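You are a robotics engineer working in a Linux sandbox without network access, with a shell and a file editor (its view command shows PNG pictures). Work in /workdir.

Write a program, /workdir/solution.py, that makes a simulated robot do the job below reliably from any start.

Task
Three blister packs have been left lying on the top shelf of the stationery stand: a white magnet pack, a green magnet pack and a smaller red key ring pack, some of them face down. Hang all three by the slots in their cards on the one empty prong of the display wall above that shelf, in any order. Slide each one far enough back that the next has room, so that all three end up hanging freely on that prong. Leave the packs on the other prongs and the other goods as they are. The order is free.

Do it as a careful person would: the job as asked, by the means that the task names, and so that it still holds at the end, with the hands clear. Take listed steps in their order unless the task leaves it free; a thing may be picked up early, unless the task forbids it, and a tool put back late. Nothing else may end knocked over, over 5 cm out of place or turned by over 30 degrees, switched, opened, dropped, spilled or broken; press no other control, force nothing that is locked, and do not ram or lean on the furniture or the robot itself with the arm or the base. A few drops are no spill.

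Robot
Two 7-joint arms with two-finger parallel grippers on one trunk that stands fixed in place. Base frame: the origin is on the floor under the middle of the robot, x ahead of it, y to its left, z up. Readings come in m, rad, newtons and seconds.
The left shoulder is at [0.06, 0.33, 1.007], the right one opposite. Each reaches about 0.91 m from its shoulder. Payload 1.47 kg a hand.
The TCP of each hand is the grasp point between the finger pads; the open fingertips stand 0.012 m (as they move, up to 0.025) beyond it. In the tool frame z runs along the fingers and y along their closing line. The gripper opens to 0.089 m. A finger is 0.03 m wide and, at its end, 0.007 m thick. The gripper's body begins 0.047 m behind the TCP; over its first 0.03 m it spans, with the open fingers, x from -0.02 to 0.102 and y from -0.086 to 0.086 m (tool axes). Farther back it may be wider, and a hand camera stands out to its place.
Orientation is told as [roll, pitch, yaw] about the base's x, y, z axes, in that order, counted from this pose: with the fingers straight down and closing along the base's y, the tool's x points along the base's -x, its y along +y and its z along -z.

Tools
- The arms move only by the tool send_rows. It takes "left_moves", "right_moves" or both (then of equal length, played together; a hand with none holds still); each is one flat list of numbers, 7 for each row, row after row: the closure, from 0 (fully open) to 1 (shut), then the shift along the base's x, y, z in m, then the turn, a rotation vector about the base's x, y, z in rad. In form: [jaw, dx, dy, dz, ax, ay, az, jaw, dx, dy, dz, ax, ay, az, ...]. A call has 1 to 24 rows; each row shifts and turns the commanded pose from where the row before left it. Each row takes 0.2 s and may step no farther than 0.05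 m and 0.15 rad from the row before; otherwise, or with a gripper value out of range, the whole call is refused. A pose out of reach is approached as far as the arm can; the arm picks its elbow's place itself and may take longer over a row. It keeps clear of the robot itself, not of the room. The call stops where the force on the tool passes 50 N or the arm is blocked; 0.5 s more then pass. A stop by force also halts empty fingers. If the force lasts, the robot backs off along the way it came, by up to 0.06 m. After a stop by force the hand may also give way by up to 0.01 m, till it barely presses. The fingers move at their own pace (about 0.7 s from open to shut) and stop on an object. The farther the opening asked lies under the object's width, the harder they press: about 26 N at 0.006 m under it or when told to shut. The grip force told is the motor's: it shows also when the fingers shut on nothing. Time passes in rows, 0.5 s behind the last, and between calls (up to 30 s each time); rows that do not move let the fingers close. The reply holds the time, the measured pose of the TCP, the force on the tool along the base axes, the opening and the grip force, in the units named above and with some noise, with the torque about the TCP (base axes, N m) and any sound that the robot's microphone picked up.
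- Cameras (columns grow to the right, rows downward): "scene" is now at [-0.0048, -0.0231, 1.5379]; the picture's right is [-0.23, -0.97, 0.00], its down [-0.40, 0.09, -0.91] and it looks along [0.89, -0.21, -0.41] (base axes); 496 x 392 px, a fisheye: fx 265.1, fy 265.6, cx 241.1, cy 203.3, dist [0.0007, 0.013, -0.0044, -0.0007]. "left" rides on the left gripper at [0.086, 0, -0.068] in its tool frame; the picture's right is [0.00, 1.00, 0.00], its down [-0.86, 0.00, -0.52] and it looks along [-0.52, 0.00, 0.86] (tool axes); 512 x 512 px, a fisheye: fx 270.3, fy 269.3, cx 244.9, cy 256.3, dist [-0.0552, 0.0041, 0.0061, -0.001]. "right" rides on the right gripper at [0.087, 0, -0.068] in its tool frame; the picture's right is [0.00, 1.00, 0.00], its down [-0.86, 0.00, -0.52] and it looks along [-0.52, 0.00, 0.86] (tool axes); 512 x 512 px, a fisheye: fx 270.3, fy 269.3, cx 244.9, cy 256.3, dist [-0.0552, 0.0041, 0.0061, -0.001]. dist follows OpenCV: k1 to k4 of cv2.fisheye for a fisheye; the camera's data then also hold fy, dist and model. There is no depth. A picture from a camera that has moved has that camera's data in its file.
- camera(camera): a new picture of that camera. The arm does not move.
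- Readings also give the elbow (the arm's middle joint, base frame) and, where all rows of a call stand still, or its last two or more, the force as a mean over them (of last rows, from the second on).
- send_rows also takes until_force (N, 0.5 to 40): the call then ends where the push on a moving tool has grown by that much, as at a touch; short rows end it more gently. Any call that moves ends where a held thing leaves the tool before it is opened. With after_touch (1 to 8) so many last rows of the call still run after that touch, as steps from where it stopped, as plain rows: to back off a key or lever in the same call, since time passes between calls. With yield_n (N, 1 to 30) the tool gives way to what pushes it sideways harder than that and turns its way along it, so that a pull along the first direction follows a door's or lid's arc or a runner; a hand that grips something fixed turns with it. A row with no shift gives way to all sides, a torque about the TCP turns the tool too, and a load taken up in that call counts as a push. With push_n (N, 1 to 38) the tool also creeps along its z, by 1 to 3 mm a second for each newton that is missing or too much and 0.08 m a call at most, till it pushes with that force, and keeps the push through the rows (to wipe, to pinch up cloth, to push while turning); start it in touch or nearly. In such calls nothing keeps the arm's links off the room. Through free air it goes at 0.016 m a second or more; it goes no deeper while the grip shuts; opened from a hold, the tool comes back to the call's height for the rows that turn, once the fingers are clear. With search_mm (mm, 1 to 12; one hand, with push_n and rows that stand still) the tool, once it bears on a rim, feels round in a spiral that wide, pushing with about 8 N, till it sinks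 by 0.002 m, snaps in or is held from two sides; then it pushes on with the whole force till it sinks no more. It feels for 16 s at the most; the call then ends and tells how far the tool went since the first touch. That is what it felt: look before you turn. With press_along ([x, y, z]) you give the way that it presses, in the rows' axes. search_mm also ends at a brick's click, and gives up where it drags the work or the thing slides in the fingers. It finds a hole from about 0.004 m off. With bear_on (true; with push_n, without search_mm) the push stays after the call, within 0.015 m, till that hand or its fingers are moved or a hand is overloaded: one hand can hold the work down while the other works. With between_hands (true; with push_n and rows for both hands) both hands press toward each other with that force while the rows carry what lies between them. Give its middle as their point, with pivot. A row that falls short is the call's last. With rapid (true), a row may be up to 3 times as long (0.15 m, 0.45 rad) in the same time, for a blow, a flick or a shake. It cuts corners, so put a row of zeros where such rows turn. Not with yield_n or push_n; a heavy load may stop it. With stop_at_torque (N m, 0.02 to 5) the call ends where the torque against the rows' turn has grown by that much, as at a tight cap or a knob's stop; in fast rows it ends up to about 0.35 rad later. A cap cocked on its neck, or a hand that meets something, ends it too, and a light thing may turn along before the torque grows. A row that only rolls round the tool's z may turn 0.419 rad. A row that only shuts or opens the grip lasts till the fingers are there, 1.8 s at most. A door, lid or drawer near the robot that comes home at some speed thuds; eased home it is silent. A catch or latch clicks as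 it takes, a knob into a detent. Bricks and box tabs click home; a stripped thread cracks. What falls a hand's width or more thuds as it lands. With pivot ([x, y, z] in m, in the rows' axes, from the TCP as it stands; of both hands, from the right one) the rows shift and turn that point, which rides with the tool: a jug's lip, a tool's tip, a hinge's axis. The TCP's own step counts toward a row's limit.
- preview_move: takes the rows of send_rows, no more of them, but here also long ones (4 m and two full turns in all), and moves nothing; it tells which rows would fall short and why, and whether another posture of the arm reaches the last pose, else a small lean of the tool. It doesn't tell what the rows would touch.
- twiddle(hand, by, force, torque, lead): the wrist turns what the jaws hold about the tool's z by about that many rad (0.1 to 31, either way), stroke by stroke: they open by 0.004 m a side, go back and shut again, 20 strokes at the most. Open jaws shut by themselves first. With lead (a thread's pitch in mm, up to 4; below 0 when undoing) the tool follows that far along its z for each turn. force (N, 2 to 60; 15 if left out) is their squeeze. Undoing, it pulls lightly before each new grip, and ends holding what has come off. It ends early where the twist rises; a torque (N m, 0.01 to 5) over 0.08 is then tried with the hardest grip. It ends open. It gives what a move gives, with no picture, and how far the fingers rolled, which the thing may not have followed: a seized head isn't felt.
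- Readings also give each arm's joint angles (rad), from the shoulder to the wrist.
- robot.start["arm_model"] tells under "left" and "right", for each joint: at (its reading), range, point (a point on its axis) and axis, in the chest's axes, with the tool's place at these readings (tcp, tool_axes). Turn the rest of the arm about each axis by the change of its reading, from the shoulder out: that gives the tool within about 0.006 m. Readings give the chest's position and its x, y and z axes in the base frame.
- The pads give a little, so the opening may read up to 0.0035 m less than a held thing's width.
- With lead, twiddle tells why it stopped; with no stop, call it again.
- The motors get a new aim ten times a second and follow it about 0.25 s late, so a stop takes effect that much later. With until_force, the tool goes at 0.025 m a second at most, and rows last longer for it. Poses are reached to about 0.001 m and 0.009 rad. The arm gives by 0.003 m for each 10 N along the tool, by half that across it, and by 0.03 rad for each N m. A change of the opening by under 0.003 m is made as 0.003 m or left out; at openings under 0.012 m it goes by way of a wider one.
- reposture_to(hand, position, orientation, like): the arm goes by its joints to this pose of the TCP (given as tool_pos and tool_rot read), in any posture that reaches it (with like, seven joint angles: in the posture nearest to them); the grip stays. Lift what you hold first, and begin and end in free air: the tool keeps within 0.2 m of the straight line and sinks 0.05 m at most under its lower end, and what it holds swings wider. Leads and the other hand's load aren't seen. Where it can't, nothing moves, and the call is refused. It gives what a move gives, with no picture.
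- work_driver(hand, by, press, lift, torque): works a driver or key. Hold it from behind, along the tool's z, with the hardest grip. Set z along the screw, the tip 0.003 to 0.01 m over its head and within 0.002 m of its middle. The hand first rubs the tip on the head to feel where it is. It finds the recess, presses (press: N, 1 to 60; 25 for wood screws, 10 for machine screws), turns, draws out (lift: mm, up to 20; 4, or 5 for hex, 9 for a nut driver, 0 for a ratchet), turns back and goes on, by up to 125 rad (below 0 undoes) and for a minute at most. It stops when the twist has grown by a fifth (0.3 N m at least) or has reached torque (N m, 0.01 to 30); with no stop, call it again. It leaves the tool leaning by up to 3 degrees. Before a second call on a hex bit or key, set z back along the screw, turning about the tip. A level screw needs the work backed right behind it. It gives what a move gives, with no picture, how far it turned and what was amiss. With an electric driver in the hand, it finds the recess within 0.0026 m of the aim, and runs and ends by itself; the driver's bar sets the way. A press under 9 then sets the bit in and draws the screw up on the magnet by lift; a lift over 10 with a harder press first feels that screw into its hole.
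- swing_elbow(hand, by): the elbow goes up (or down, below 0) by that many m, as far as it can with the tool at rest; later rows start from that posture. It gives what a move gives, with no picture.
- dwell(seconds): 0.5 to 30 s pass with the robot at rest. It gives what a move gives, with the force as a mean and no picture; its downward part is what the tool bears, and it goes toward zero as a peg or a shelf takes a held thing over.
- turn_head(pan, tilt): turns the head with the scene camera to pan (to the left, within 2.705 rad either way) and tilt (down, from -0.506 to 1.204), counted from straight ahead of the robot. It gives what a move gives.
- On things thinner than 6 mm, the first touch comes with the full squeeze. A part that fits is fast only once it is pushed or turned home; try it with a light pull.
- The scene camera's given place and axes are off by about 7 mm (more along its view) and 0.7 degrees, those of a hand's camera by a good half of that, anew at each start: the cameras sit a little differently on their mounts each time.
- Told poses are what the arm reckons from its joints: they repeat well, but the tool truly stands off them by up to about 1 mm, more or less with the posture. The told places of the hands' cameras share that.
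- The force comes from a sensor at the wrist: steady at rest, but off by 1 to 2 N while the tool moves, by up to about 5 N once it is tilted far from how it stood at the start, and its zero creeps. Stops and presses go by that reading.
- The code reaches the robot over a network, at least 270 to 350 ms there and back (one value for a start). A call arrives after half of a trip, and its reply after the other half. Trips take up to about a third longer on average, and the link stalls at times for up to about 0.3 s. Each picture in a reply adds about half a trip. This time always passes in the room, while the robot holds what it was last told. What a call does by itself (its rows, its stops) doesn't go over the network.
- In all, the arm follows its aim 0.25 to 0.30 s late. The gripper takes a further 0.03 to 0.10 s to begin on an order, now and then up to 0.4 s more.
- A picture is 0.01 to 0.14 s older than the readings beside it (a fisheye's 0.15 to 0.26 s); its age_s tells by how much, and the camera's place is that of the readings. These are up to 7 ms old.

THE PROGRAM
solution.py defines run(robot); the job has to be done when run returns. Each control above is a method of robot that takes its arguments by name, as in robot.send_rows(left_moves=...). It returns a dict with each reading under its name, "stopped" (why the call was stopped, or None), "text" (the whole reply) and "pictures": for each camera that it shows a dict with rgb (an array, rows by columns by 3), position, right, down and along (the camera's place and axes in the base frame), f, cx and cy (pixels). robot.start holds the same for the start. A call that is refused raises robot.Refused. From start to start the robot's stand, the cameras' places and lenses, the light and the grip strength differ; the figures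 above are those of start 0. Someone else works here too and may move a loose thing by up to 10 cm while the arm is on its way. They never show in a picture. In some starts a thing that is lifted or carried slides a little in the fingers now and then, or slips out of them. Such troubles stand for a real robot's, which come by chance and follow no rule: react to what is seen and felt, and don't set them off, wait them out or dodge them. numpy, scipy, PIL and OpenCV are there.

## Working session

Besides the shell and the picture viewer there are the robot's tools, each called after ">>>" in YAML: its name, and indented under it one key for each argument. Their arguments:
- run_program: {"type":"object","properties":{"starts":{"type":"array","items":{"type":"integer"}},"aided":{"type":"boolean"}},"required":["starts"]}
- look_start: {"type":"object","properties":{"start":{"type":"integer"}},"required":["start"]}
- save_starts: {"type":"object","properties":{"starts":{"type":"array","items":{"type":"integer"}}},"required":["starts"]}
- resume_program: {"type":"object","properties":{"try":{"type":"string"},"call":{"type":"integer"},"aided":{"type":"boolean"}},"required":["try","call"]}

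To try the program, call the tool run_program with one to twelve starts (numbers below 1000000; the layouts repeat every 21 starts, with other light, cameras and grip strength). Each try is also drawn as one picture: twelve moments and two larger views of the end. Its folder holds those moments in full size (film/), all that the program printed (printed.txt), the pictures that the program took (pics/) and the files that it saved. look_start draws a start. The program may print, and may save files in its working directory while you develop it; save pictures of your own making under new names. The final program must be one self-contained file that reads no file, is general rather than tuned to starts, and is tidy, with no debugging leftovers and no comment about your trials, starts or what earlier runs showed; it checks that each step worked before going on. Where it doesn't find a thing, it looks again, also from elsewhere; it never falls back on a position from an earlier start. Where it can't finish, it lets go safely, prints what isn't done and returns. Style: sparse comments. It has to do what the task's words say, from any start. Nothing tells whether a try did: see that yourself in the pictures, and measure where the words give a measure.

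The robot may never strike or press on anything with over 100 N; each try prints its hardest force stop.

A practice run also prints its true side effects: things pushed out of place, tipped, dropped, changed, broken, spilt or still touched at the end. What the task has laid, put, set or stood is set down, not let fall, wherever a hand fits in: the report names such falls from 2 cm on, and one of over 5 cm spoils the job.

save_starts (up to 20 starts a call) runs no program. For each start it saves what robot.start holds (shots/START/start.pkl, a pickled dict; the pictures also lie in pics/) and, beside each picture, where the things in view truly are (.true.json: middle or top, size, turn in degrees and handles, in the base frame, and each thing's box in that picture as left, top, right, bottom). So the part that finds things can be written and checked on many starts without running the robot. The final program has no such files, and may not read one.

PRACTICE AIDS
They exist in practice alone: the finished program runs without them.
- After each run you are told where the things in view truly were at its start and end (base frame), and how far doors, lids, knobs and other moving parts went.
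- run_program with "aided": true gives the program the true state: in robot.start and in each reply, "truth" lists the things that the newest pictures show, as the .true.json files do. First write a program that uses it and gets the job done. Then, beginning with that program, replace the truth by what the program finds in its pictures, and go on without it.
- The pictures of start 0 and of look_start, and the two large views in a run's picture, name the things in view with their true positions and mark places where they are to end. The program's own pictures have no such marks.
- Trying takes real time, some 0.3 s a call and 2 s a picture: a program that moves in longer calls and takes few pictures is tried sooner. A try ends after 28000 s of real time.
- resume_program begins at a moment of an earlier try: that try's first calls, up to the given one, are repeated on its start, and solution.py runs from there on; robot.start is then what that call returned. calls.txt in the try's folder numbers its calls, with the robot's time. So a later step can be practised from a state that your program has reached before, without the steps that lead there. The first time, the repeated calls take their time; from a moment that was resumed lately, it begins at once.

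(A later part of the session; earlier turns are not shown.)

View /tmp/m_left0.png

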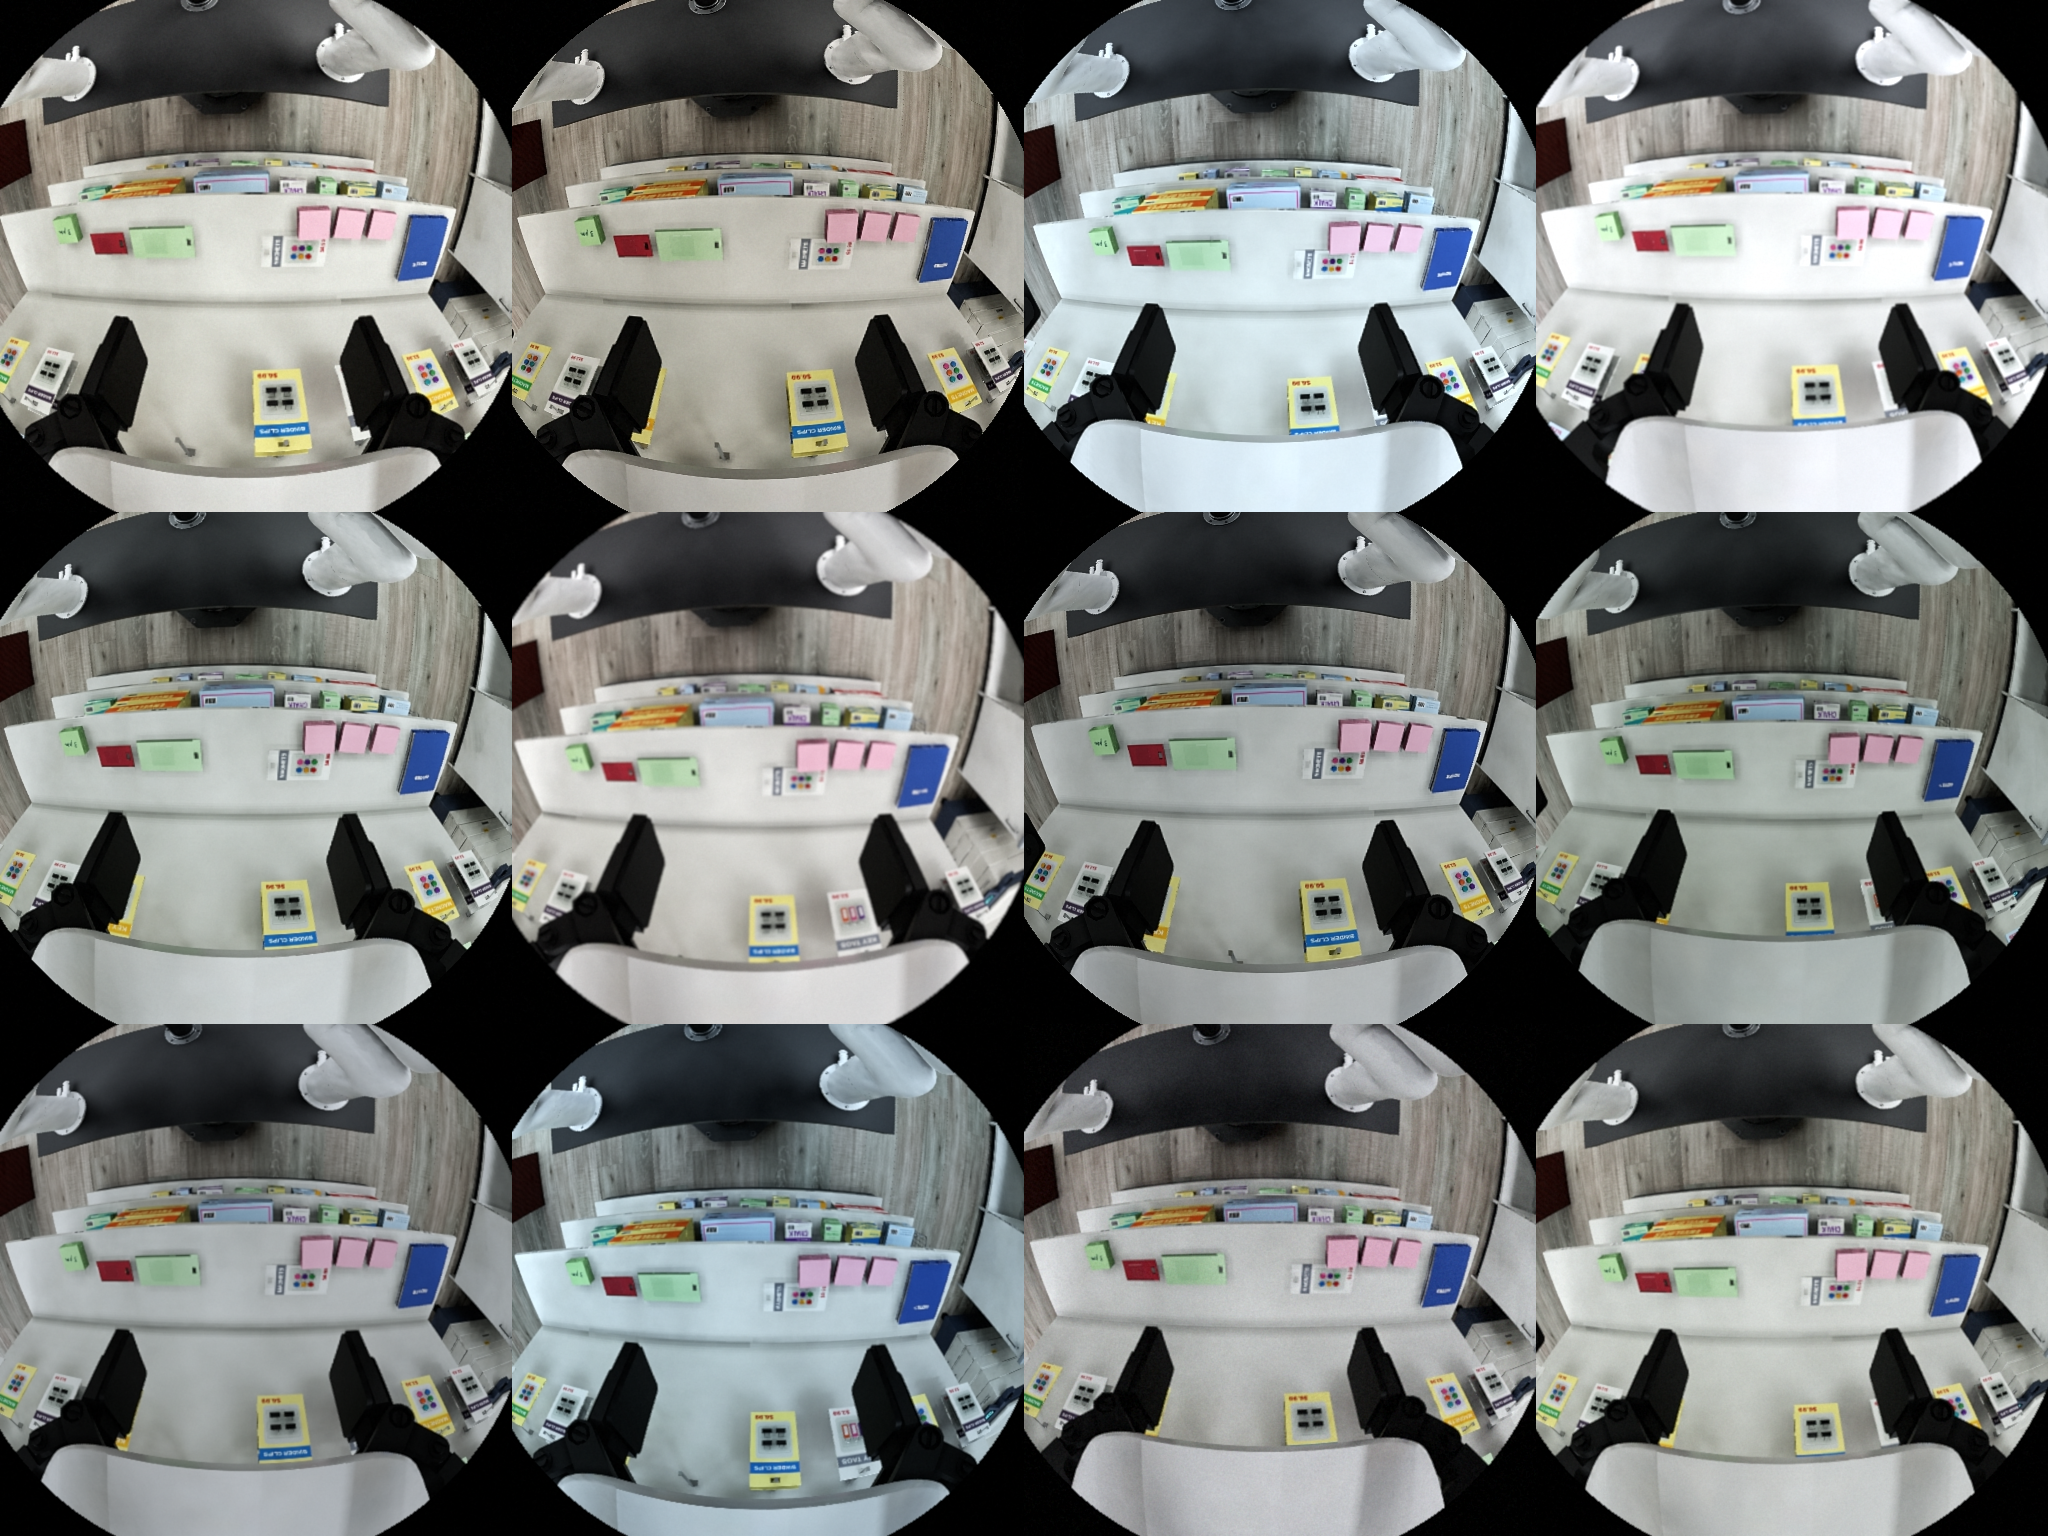

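View /tmp/m_scene0.png

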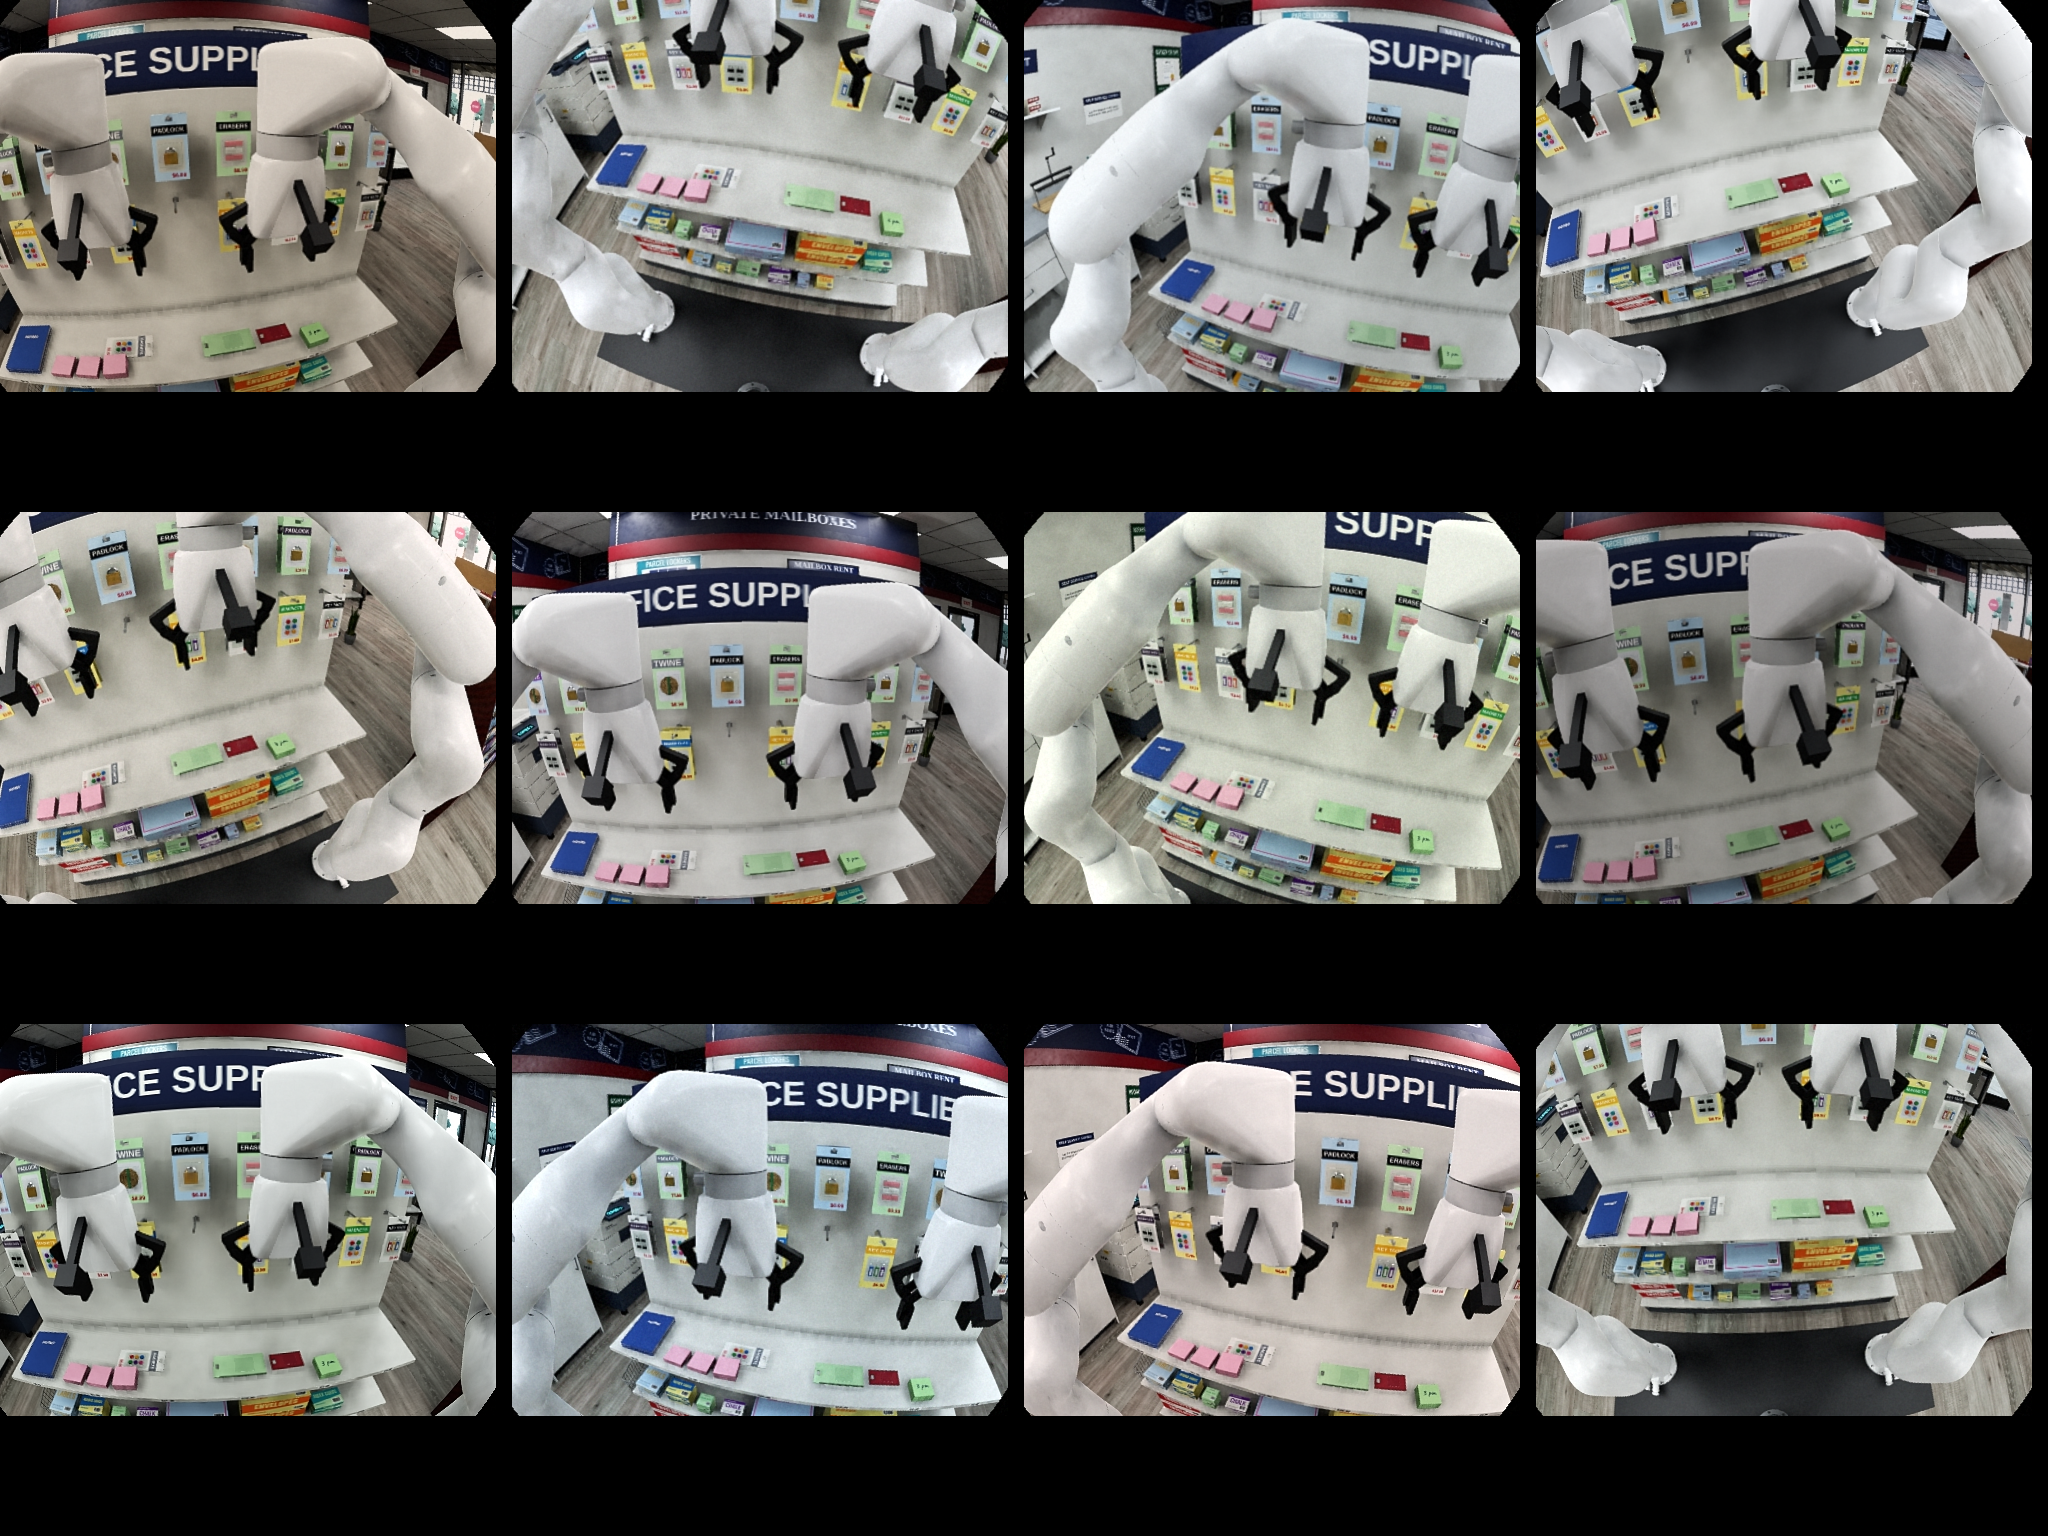

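```bash
mkdir -p /workdir/dev; cd /workdir/dev; cat > base.py <<'E'
import numpy as np, cv2, pickle
from scipy.spatial.transform import Rotation as Rot
R0=np.diag([-1.,1,-1])
def frame(z,x):
    z=np.array(z,float);z/=np.linalg.norm(z);x=np.array(x,float);x=x-z*(x@z);x/=np.linalg.norm(x)
    return np.c_[x,np.cross(z,x),z]
def rpy(R): return Rot.from_matrix(R@R0.T).as_euler('xyz')
class B:
    def __init__(s,robot):
        s.r=robot;s.last=robot.start;s.jaw={h:1-robot.start[h+'_width']/0.089 for h in('left','right')};s.n=0
        s.jaw={h:float(np.clip(v,0,1)) for h,v in s.jaw.items()}
    def pose(s,h):
        return np.array(s.last[h+'_tool_pos']),Rot.from_euler('xyz',s.last[h+'_tool_rot']).as_matrix()@R0
    def upd(s,o):
        if 'left_tool_pos' in o: s.last=o
        return o
    def rows(s,h,p,R,jaw,step,turn):
        p0,R1=s.pose(h)
        d=np.zeros(3) if p is None else np.array(p)-p0
        w=np.zeros(3) if R is None else Rot.from_matrix(R@R1.T).as_rotvec()
        n=int(max(1,np.ceil(np.linalg.norm(d)/step),np.ceil(np.linalg.norm(w)/turn)))
        return [[jaw,*(d/n),*(w/n)]]*n
    def move(s,h,p=None,R=None,jaw=None,step=0.04,turn=0.14,**k):
        if jaw is not None: s.jaw[h]=jaw
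        rows=s.rows(h,p,R,s.jaw[h],step,turn)
        for i in range(0,len(rows),24):
            o=s.upd(s.r.send_rows(**{h+'_moves':[float(v) for r in rows[i:i+24] for v in r]},**k))
            if o['stopped']: break
        s.say(h,o)
        return o
    def say(s,h,o):
        print(h,o['time'],'stop',o['stopped'],o[h+'_tool_pos'],o[h+'_tool_rot'],'F',o[h+'_wrist_force'],'T',o[h+'_wrist_torque'],'w',o[h+'_width'],o[h+'_grasp_force'],'q',o[h+'_joint angles'])
    def rep(s,h,p,R,like=None):
        k={} if like is None else {'like':[float(v) for v in like]}
        o=s.upd(s.r.reposture_to(hand=h,position=[float(v) for v in p],orientation=[float(v) for v in rpy(R)],**k));s.say(h,o);return o
    def shot(s,cam,name):
        o=s.r.camera(camera=cam);s.upd(o)
        pickle.dump({'pic':o['pictures'][cam],'read':{k:v for k,v in s.last.items() if k not in('pictures','text')}},open(f'{name}.pkl','wb'))
        cv2.imwrite(f'{name}.png',o['pictures'][cam]['rgb'][:,:,::-1])
        return o
E
cat > e1.py <<'E'
def run(robot):
    b=B(robot)
    o=b.move('left',[0.30,0.30,1.25])
    print(o['text']); print(list(o.keys()), list(o['pictures'].keys()))
    o=b.move('right',[0.30,-0.30,1.25])
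    o=robot.turn_head(pan=0,tilt=0.7); print(o['text'], list(o['pictures'].keys()))
    o=b.shot('scene','scene0'); print(o['text'],list(o.keys()))
    Rl=frame([0,0,-1],[0,-1,0]); Rr=frame([0,0,-1],[0,1,0])
    b.move('left',[0.50,0.23,1.0],Rl)
    b.move('left',[0.56,0.23,0.88],Rl); b.shot('left','white0')
    b.move('left',[0.56,0.26,0.86],Rl); b.shot('left','white1')
    b.move('left',[0.53,0.20,0.87],Rl); b.shot('left','white2')
    b.move('left',[0.40,0.30,1.1],Rl)
    b.move('right',[0.50,-0.11,1.0],Rr)
    b.move('right',[0.53,-0.11,0.86],Rr); b.shot('right','green0')
    b.move('right',[0.53,-0.27,0.85],Rr); b.shot('right','red0')
    b.move('right',[0.45,-0.2,1.0],Rr)
    b.move('right',[0.40,-0.17,0.9],frame([0,0,-1],[-1,0,0]))
    b.move('right',[0.42,-0.17,0.80+0.03],frame([0.5,0,-1],[-1,0,0])); b.shot('right','edge0')
    b.move('right',[0.40,-0.17,1.0],frame([0,0,-1],[-1,0,0]))
    b.move('right',[0.35,-0.3,1.2],Rr)
    b.move('left',[0.45,0.15,1.15],frame([0,0,-1],[1,0,0]))
    H=frame([1,0,0],[0,0,1])
    b.move('left',[0.53,0.0,1.15],H); b.shot('left','hook0')
    b.move('left',[0.57,0.0,1.15],H); b.shot('left','hook1')
    b.move('left',[0.57,0.07,1.15],H); b.shot('left','hook2')
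    b.move('left',[0.58,0.07,1.18],H); b.shot('left','hook3')
    b.shot('scene','scene1')
E
cat base.py e1.py > ../solution.py
```

```text
(no output)
```

>>> run_program:
  starts: [0]

```text
start 0: the program ran to its end; ended at 52 s after 33 calls; force stops 0; side effects: none; picture: runs/004_start0/film.png
truly, at the start (base frame, m): magnet pack middle [0.56, 0.23, 0.785], turned 180.0 degrees; empty shop hook top [0.67, 0.0, 1.24], turned -90.0 degrees; magnet pack middle [0.53, -0.108, 0.785], turned 180.0 degrees; key ring pack middle [0.53, -0.268, 0.785], turned 180.0 degrees; twine pack middle [0.649, 0.162, 1.402], turned -90.0 degrees; padlock pack middle [0.649, 0.0, 1.402], turned -90.0 degrees; eraser pack middle [0.649, -0.163, 1.402], turned -90.0 degrees; binder clip pack middle [0.649, 0.162, 1.162], turned -90.0 degrees; padlock pack middle [0.679, 0.0, 1.402], turned -90.0 degrees; key tag pack middle [0.649, -0.163, 1.162], turned -90.0 degrees; binder clip pack middle [0.679, 0.162, 1.162], turned -90.0 degrees; twine pack middle [0.648, -0.325, 1.402], turned -90.0 degrees; eraser pack middle [0.649, 0.325, 1.402], turned -90.0 degrees; binder clip pack middle [0.648, -0.325, 1.162], turned -90.0 degrees; key tag pack middle [0.649, 0.325, 1.162], turned -90.0 degrees
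truly, at the end (base frame, m): magnet pack middle [0.56, 0.23, 0.785], turned 180.0 degrees; empty shop hook top [0.67, 0.0, 1.24], turned -90.0 degrees; magnet pack middle [0.53, -0.108, 0.785], turned 180.0 degrees; key ring pack middle [0.53, -0.268, 0.785], turned 180.0 degrees; binder clip pack middle [0.649, 0.162, 1.162], turned -90.0 degrees; binder clip pack middle [0.679, 0.162, 1.162], turned -90.0 degrees; padlock pack middle [0.649, 0.0, 1.402], turned -90.0 degrees; twine pack middle [0.649, 0.162, 1.402], turned -90.0 degrees; key tag pack middle [0.649, -0.163, 1.162], turned -90.0 degrees; padlock pack middle [0.679, 0.0, 1.402], turned -90.0 degrees; key tag pack middle [0.649, 0.325, 1.162], turned -90.0 degrees; binder clip pack middle [0.648, -0.325, 1.162], turned -90.0 degrees; eraser pack middle [0.649, -0.163, 1.402], turned -90.0 degrees; binder clip pack middle [0.678, -0.325, 1.162], turned -90.0 degrees; eraser pack middle [0.649, 0.325, 1.402], turned -90.0 degrees; magnet pack middle [0.648, -0.488, 1.162], turned -90.0 degrees
307]
left 17.3 stop None [0.3993, 0.2994, 1.1003] [0.0, -0.002, 1.569] F [-0.3, -0.3, 0.0] T [0.05, -0.05, 0.0] w 0.0888 0.1 q [0.26, -0.461, -0.127, 2.096, -0.058, 1.504, -1.422]
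right 20.5 stop None [0.4999, -0.1105, 0.9996] [-0.002, -0.002, -1.571] F [-0.1, -0.6, -0.1] T [0.07, -0.04, 0.01] w 0.0888 0.0 q [0.632, 0.058, -0.173, 1.88, 0.009, 1.208, -1.115]
right 22.2 stop None [0.5296, -0.1102, 0.8608] [0.003, 0.004, -1.567] F [-0.1, 0.2, 0.1] T [-0.02, -0.01, 0.01] w 0.0888 0.0 q [0.585, 0.286, -0.157, 2.004, 0.061, 0.85, -1.18]
right 24.5 stop None [0.5294, -0.2697, 0.8494] [0.005, -0.002, -1.574] F [-0.2, 0.1, -0.1] T [-0.01, -0.02, 0.0] w 0.0888 0.0 q [0.375, 0.176, -0.251, 2.197, 0.058, 0.77, -1.48]
right 26.8 stop None [0.4494, -0.1999, 1.0005] [-0.002, -0.002, -1.569] F [-0.4, 0.0, -0.2] T [0.01, -0.04, 0.0] w 0.0888 0.1 q [0.539, -0.22, -0.199, 2.171, -0.049, 1.189, -1.21]
right 30.1 stop None [0.4011, -0.1702, 0.8989] [-0.007, 0.003, 0.002] F [0.0, 0.1, 0.1] T [-0.01, 0.02, 0.01] w 0.0888 0.1 q [0.728, -0.225, -0.281, 2.477, -0.086, 0.89, -2.635]
right 31.8 stop None [0.4199, -0.1706, 0.83] [0.008, -0.468, -0.005] F [0.1, -0.4, -0.4] T [0.03, -0.01, 0.03] w 0.0888 0.0 q [0.337, -0.124, -0.003, 2.749, -1.121, 0.159, -1.723]
right 34.5 stop None [0.3993, -0.1693, 1.0002] [0.002, 0.005, 0.0] F [-0.1, -0.2, -0.3] T [0.04, -0.01, 0.01] w 0.0888 0.0 q [0.728, -0.347, -0.253, 2.281, -0.087, 1.201, -2.621]
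right 37.7 stop None [0.351, -0.3007, 1.2001] [0.0, 0.0, -1.569] F [-0.1, 0.2, -0.3] T [-0.03, -0.01, 0.01] w 0.0888 0.0 q [0.36, -0.518, -0.157, 1.833, -0.08, 1.822, -1.368]
left 41.0 stop None [0.4506, 0.1514, 1.1502] [0.0, 0.0, -3.135] F [0.0, 0.0, -0.4] T [0.04, 0.01, 0.02] w 0.0888 0.1 q [0.147, -0.133, 0.255, 1.655, 0.033, 1.616, 0.407]
left 45.0 stop None [0.5286, -0.0003, 1.1516] [-2.388, 1.566, 0.754] F [-0.5, 0.2, -0.1] T [-0.02, -0.04, -0.02] w 0.0888 0.2 q [-0.935, -1.236, 1.152, 2.236, -1.155, -0.161, 2.208]
left 47.0 stop None [0.5705, -0.0006, 1.1499] [-2.404, 1.567, 0.738] F [-0.8, 0.3, -0.3] T [-0.02, -0.06, -0.02] w 0.0888 0.0 q [-1.119, -1.286, 1.185, 2.136, -1.08, -0.255, 2.215]
left 49.5 stop None [0.5694, 0.0705, 1.1485] [0.853, 1.564, -2.29] F [-0.6, 0.3, -0.1] T [-0.02, -0.03, -0.02] w 0.0888 0.1 q [-1.262, -1.501, 1.051, 2.309, -0.937, -0.607, 2.18]
left 51.0 stop None [0.5808, 0.0702, 1.1806] [-2.227, 1.566, 0.915] F [-0.4, 0.3, -0.3] T [-0.02, -0.07, -0.01] w 0.0888 0.1 q [-1.29, -1.405, 1.023, 2.222, -0.997, -0.578, 2.161]
```

```bash
cd /workdir/runs/004_start0; ls . pics | head -90 | tr '\n' ' '; head -c 3500 printed.txt; cat > /workdir/dev/mont.py <<'E'
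import sys
from PIL import Image
out=sys.argv[1];n=int(sys.argv[2]);sc=float(sys.argv[3]);fs=sys.argv[4:]
ims=[Image.open(f).convert('RGB') for f in fs]
w=int(max(i.width for i in ims)*sc);h=int(max(i.height for i in ims)*sc)
W=Image.new('RGB',(w*n,h*((len(ims)+n-1)//n)))
for k,i in enumerate(ims): W.paste(i.resize((int(i.width*sc),int(i.height*sc)),Image.LANCZOS),(w*(k%n),h*(k//n)))
W.save(out)
E
python3 /workdir/dev/mont.py /tmp/a.png 3 1 white0.png white2.png green0.png red0.png edge0.png scene0.png hook1.png hook2.png hook3.png
```

```text
.: calls.txt edge0.pkl edge0.png film film.png green0.pkl green0.png hook0.pkl hook0.png hook1.pkl hook1.png hook2.pkl hook2.png hook3.pkl hook3.png pics printed.txt red0.pkl red0.png scene0.pkl scene0.png scene1.pkl scene1.png solution.py white0.pkl white0.png white1.pkl white1.png white2.pkl white2.png  pics: 000_left.json 000_left.png 000_right.json 000_right.png 000_scene.json 000_scene.png 005_scene.json 005_scene.png 009_left.json 009_left.png 011_left.json 011_left.png 013_left.json 013_left.png 018_right.json 018_right.png 021_right.json 021_right.png 026_right.json 026_right.png 033_left.json 033_left.png 035_left.json 035_left.png 037_left.json 037_left.png 040_left.json 040_left.png 041_scene.json 041_scene.png left 1.9 stop None [0.2998, 0.2997, 1.2492] [-0.002, 0.002, -0.002] F [-0.3, -0.3, -0.2] T [0.05, -0.04, -0.01] w 0.0888 0.1 q [0.588, -0.593, -0.225, 1.7, -0.136, 2.021, -2.803]
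time: 1.9
left_tool_pos: [0.2998, 0.2997, 1.2492]
left_tool_rot: [-0.002, 0.002, -0.002]
left_wrist_force: [-0.3, -0.3, -0.2]
left_wrist_torque: [0.05, -0.04, -0.01]
left_width: 0.0888
left_grasp_force: 0.1
left_joint angles: [0.588, -0.593, -0.225, 1.7, -0.136, 2.021, -2.803]
left_elbow: [-0.034, 0.407, 1.2791]
right_tool_pos: [0.2826, -0.1511, 1.3099]
right_tool_rot: [-0.002, 0.0, -0.002]
right_wrist_force: [0.2, -0.3, -0.3]
right_wrist_torque: [0.05, 0.04, 0.0]
right_width: 0.0888
right_grasp_force: 0.1
right_joint angles: [0.899, -0.293, -0.141, 1.272, -0.051, 2.159, -2.405]
right_elbow: [0.044, -0.3619, 1.3031]
left joints allow a turn about the tool's z of: [1.571, -6.283]
chest position: [0.0, -0.0001, 1.007]
chest axes: [[1.0, 0.0, 0.0], [0.0, 1.0, 0.0], [0.0, 0.0, 1.0]]
head pan, tilt: [-0.234, 0.419]
['stopped', 'text', 'time', 'left_tool_pos', 'left_tool_rot', 'left_wrist_force', 'left_wrist_torque', 'left_width', 'left_grasp_force', 'left_joint angles', 'left_elbow', 'right_tool_pos', 'right_tool_rot', 'right_wrist_force', 'right_wrist_torque', 'right_width', 'right_grasp_force', 'right_joint angles', 'right_elbow', "left joints allow a turn about the tool's z of", 'chest position', 'chest axes', 'head pan, tilt', 'pictures'] []
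right 3.8 stop None [0.2999, -0.3, 1.2497] [0.0, 0.002, 0.0] F [0.1, 0.2, -0.3] T [-0.03, 0.03, -0.01] w 0.0888 0.2 q [0.838, -0.632, -0.332, 1.693, -0.218, 2.047, -2.676]
time: 5.3
left_tool_pos: [0.2998, 0.2996, 1.2496]
left_tool_rot: [0.0, 0.0, 0.0]
left_wrist_force: [-0.3, 0.1, -0.3]
left_wrist_torque: [-0.01, -0.04, 0.0]
left_width: 0.0888
left_grasp_force: 0.0
left_joint angles: [0.588, -0.593, -0.223, 1.698, -0.138, 2.021, -2.801]
left_elbow: [-0.034, 0.407, 1.2791]
right_tool_pos: [0.2998, -0.3, 1.2499]
right_tool_rot: [-0.002, 0.0, -0.002]
right_wrist_force: [0.0, 0.0, -0.2]
right_wrist_torque: [-0.01, 0.0, 0.0]
right_width: 0.0888
right_grasp_force: 0.0
right_joint angles: [0.838, -0.632, -0.33, 1.691, -0.218, 2.047, -2.674]
right_elbow: [-0.017, -0.44, 1.2729]
chest position: [0.0, -0.0001, 1.007]
chest axes: [[1.0, 0.0, 0.0], [0.0, 1.0, 0.0], [0.0, 0.0, 1.0]]
head pan, tilt: [0.0, 0.698] []
taken ['stopped', 'text', 'taken', 'pictures']
left 9.1 stop None [0.501, 0.2295, 1.0003] [0.0, -0.003, 1.571] F [0.4, 0.4, 0.1] T [-0.07, 0.05, 0.0] w 0.0888 0.1 q [0.323, -0.079, -0.094, 2.032, -0.012, 1.189, -1.337]
left 10.8 stop None [0.5599, 0.2304, 0.8795] [0.004, 0.003, 1.567] F [0.1, 0.0, 0.5] T [0.0, 0.01, 0.01] w 0.0888 0.0 q [0.29, 0.234, -0.101, 2.014, 0.035, 0.899, -1.403]
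left 12.4 stop None [0.5589, 0.2598, 0.86] [-0.006, 0.006, 1.574] F [0.1, 0.1, -0.3] T [-0.01, 0.01, 0.01] w 0.0888 0.1 q [0.25, 0.241, -0.117, 2.068, 0.044, 0.827, -1.461]
left 14.2 stop None [0.5309, 0.2006, 0.8702] [0.002, -0.007, 1.571] F [-0.3, 0.1, 0.3] T [-0.02, -0.03, -0.01] w 0.0888 0.1 q [0.337, 0.183, -0.068, 2.11, 0.009, 0.852, -1.307]
left 17.3 stop None [0.3993, 0.2994, 1.1003] [0.0, -0.002, 1.569] F [-0.3, -0.3, 0.0] T [0.05, -0.05, 0.0] w 0.0888 0.1 q [0.26, -0.461, -0.127, 2.096, -0.058, 1.504, -1.422]
right 20.5 stop None [0.4999, -0.1105, 0.9996] [-0.002, -0.002, -1.571] F [-0.1, -0.6, -0.1] T [0.07, -0.04, 0.01] w 0.0888 0.0 q [0.632, 0.058, -0.173, 1.88, 0.009, 1.208, -1.115]
right 22.2 stop None [0.5296, -0.1102, 0.8608] [
```

View /tmp/a.png

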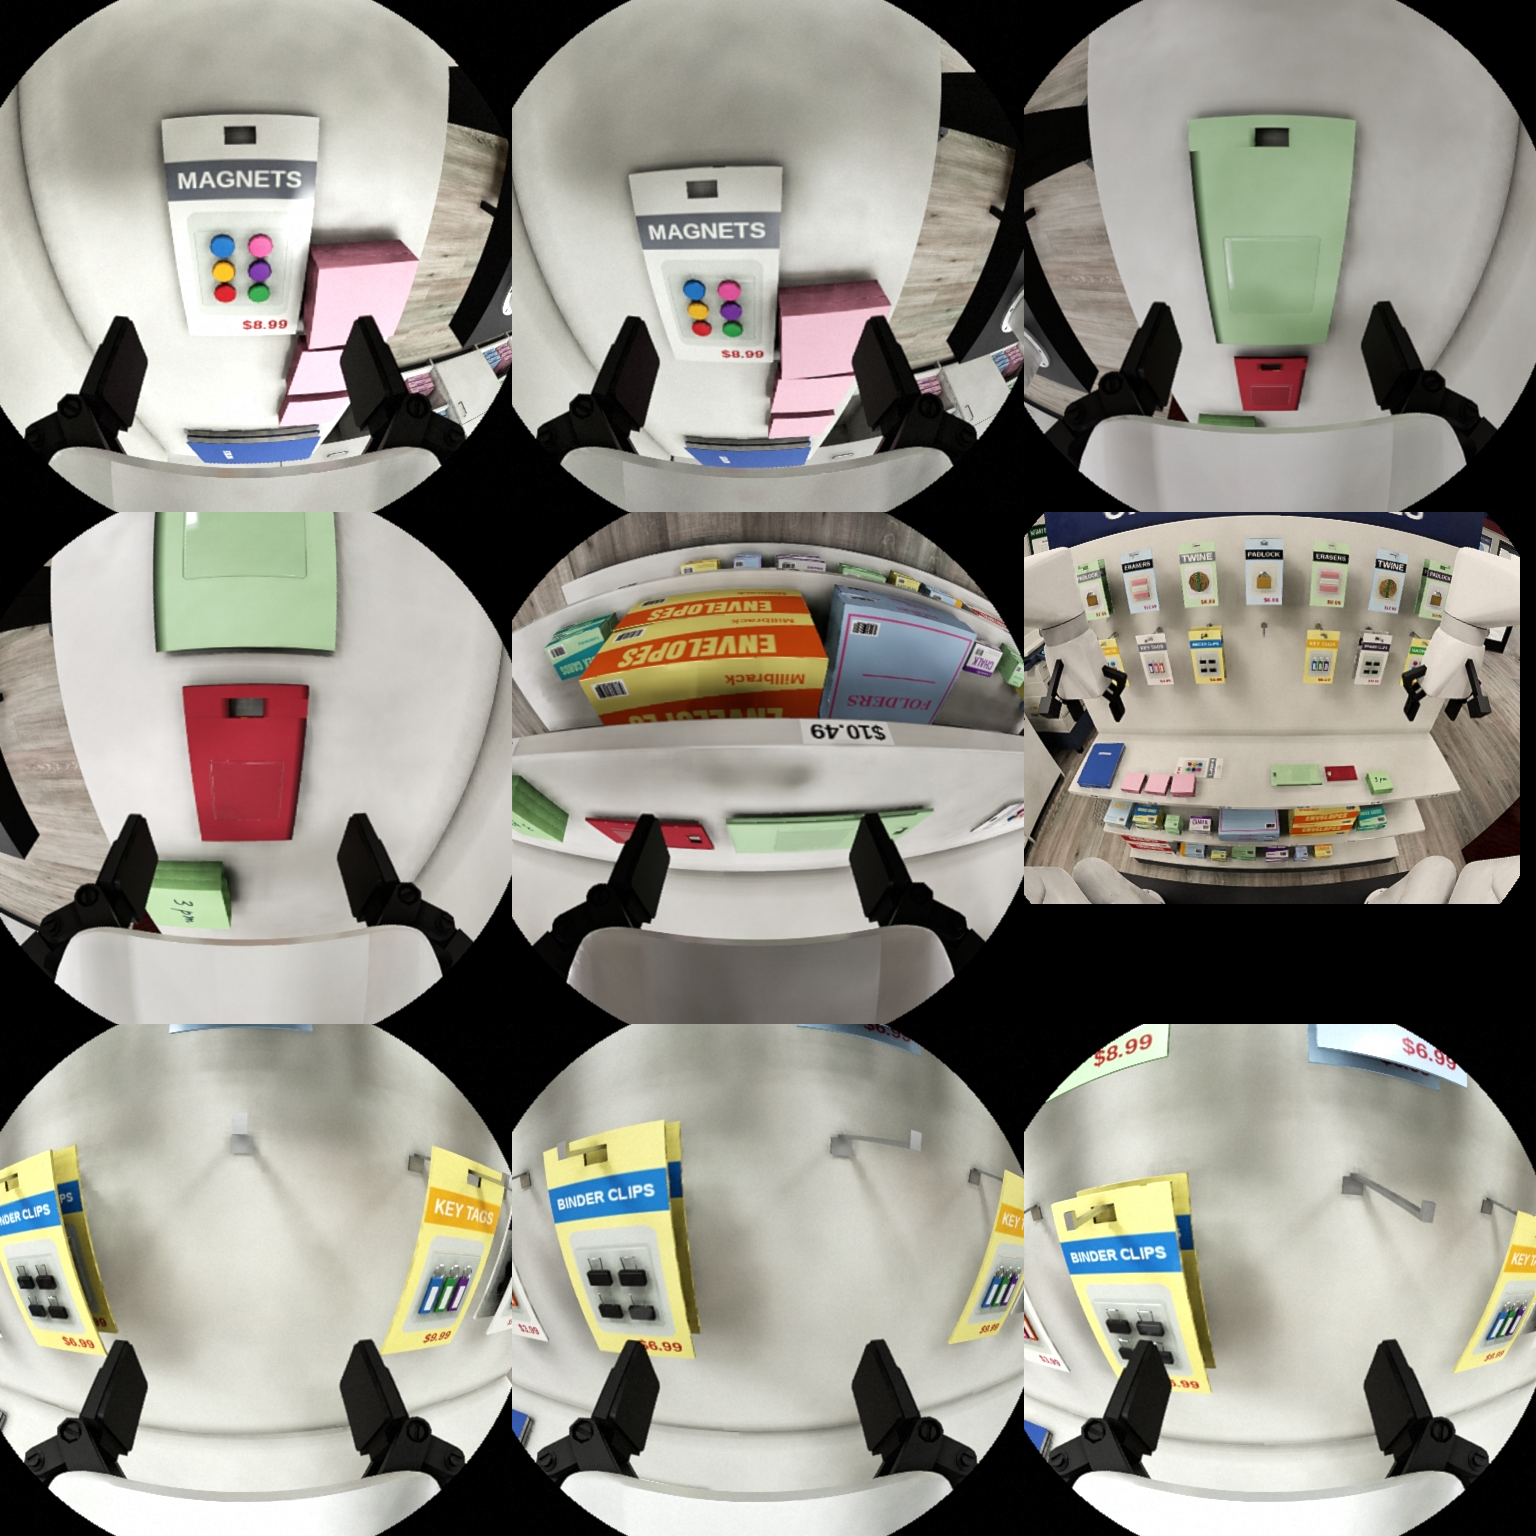

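```bash
cd /workdir/runs/004_start0; cat > /workdir/dev/crop.py <<'E'
import sys
from PIL import Image
# out ncols  file:x0,y0,x1,y1,scale ...
out=sys.argv[1];n=int(sys.argv[2]);ims=[]
for a in sys.argv[3:]:
    f,b=a.split(':');b=[float(v) for v in b.split(',')]
    i=Image.open(f).convert('RGB').crop([int(v) for v in b[:4]]);ims.append(i.resize((int(i.width*b[4]),int(i.height*b[4])),Image.BICUBIC))
rows=[ims[k:k+n] for k in range(0,len(ims),n)]
W=Image.new('RGB',(max(sum(i.width for i in r) for r in rows),sum(max(i.height for i in r) for r in rows)));y=0
for r in rows:
    x=0
    for i in r: W.paste(i,(x,y));x+=i.width
    y+=max(i.height for i in r)
W.save(out)
E
python3 /workdir/dev/crop.py /tmp/a.png 3 edge0.png:60,280,460,360,3.7 edge0.png:0,0,1,1,1 edge0.png:0,0,1,1,1 green0.png:150,105,350,355,2.4 red0.png:150,120,340,340,2.7 white2.png:100,150,300,375,2.6 hook2.png:300,80,430,150,4 hook3.png:300,130,430,215,4 hook2.png:30,85,130,160,4.5
```

```text
(no output)
```

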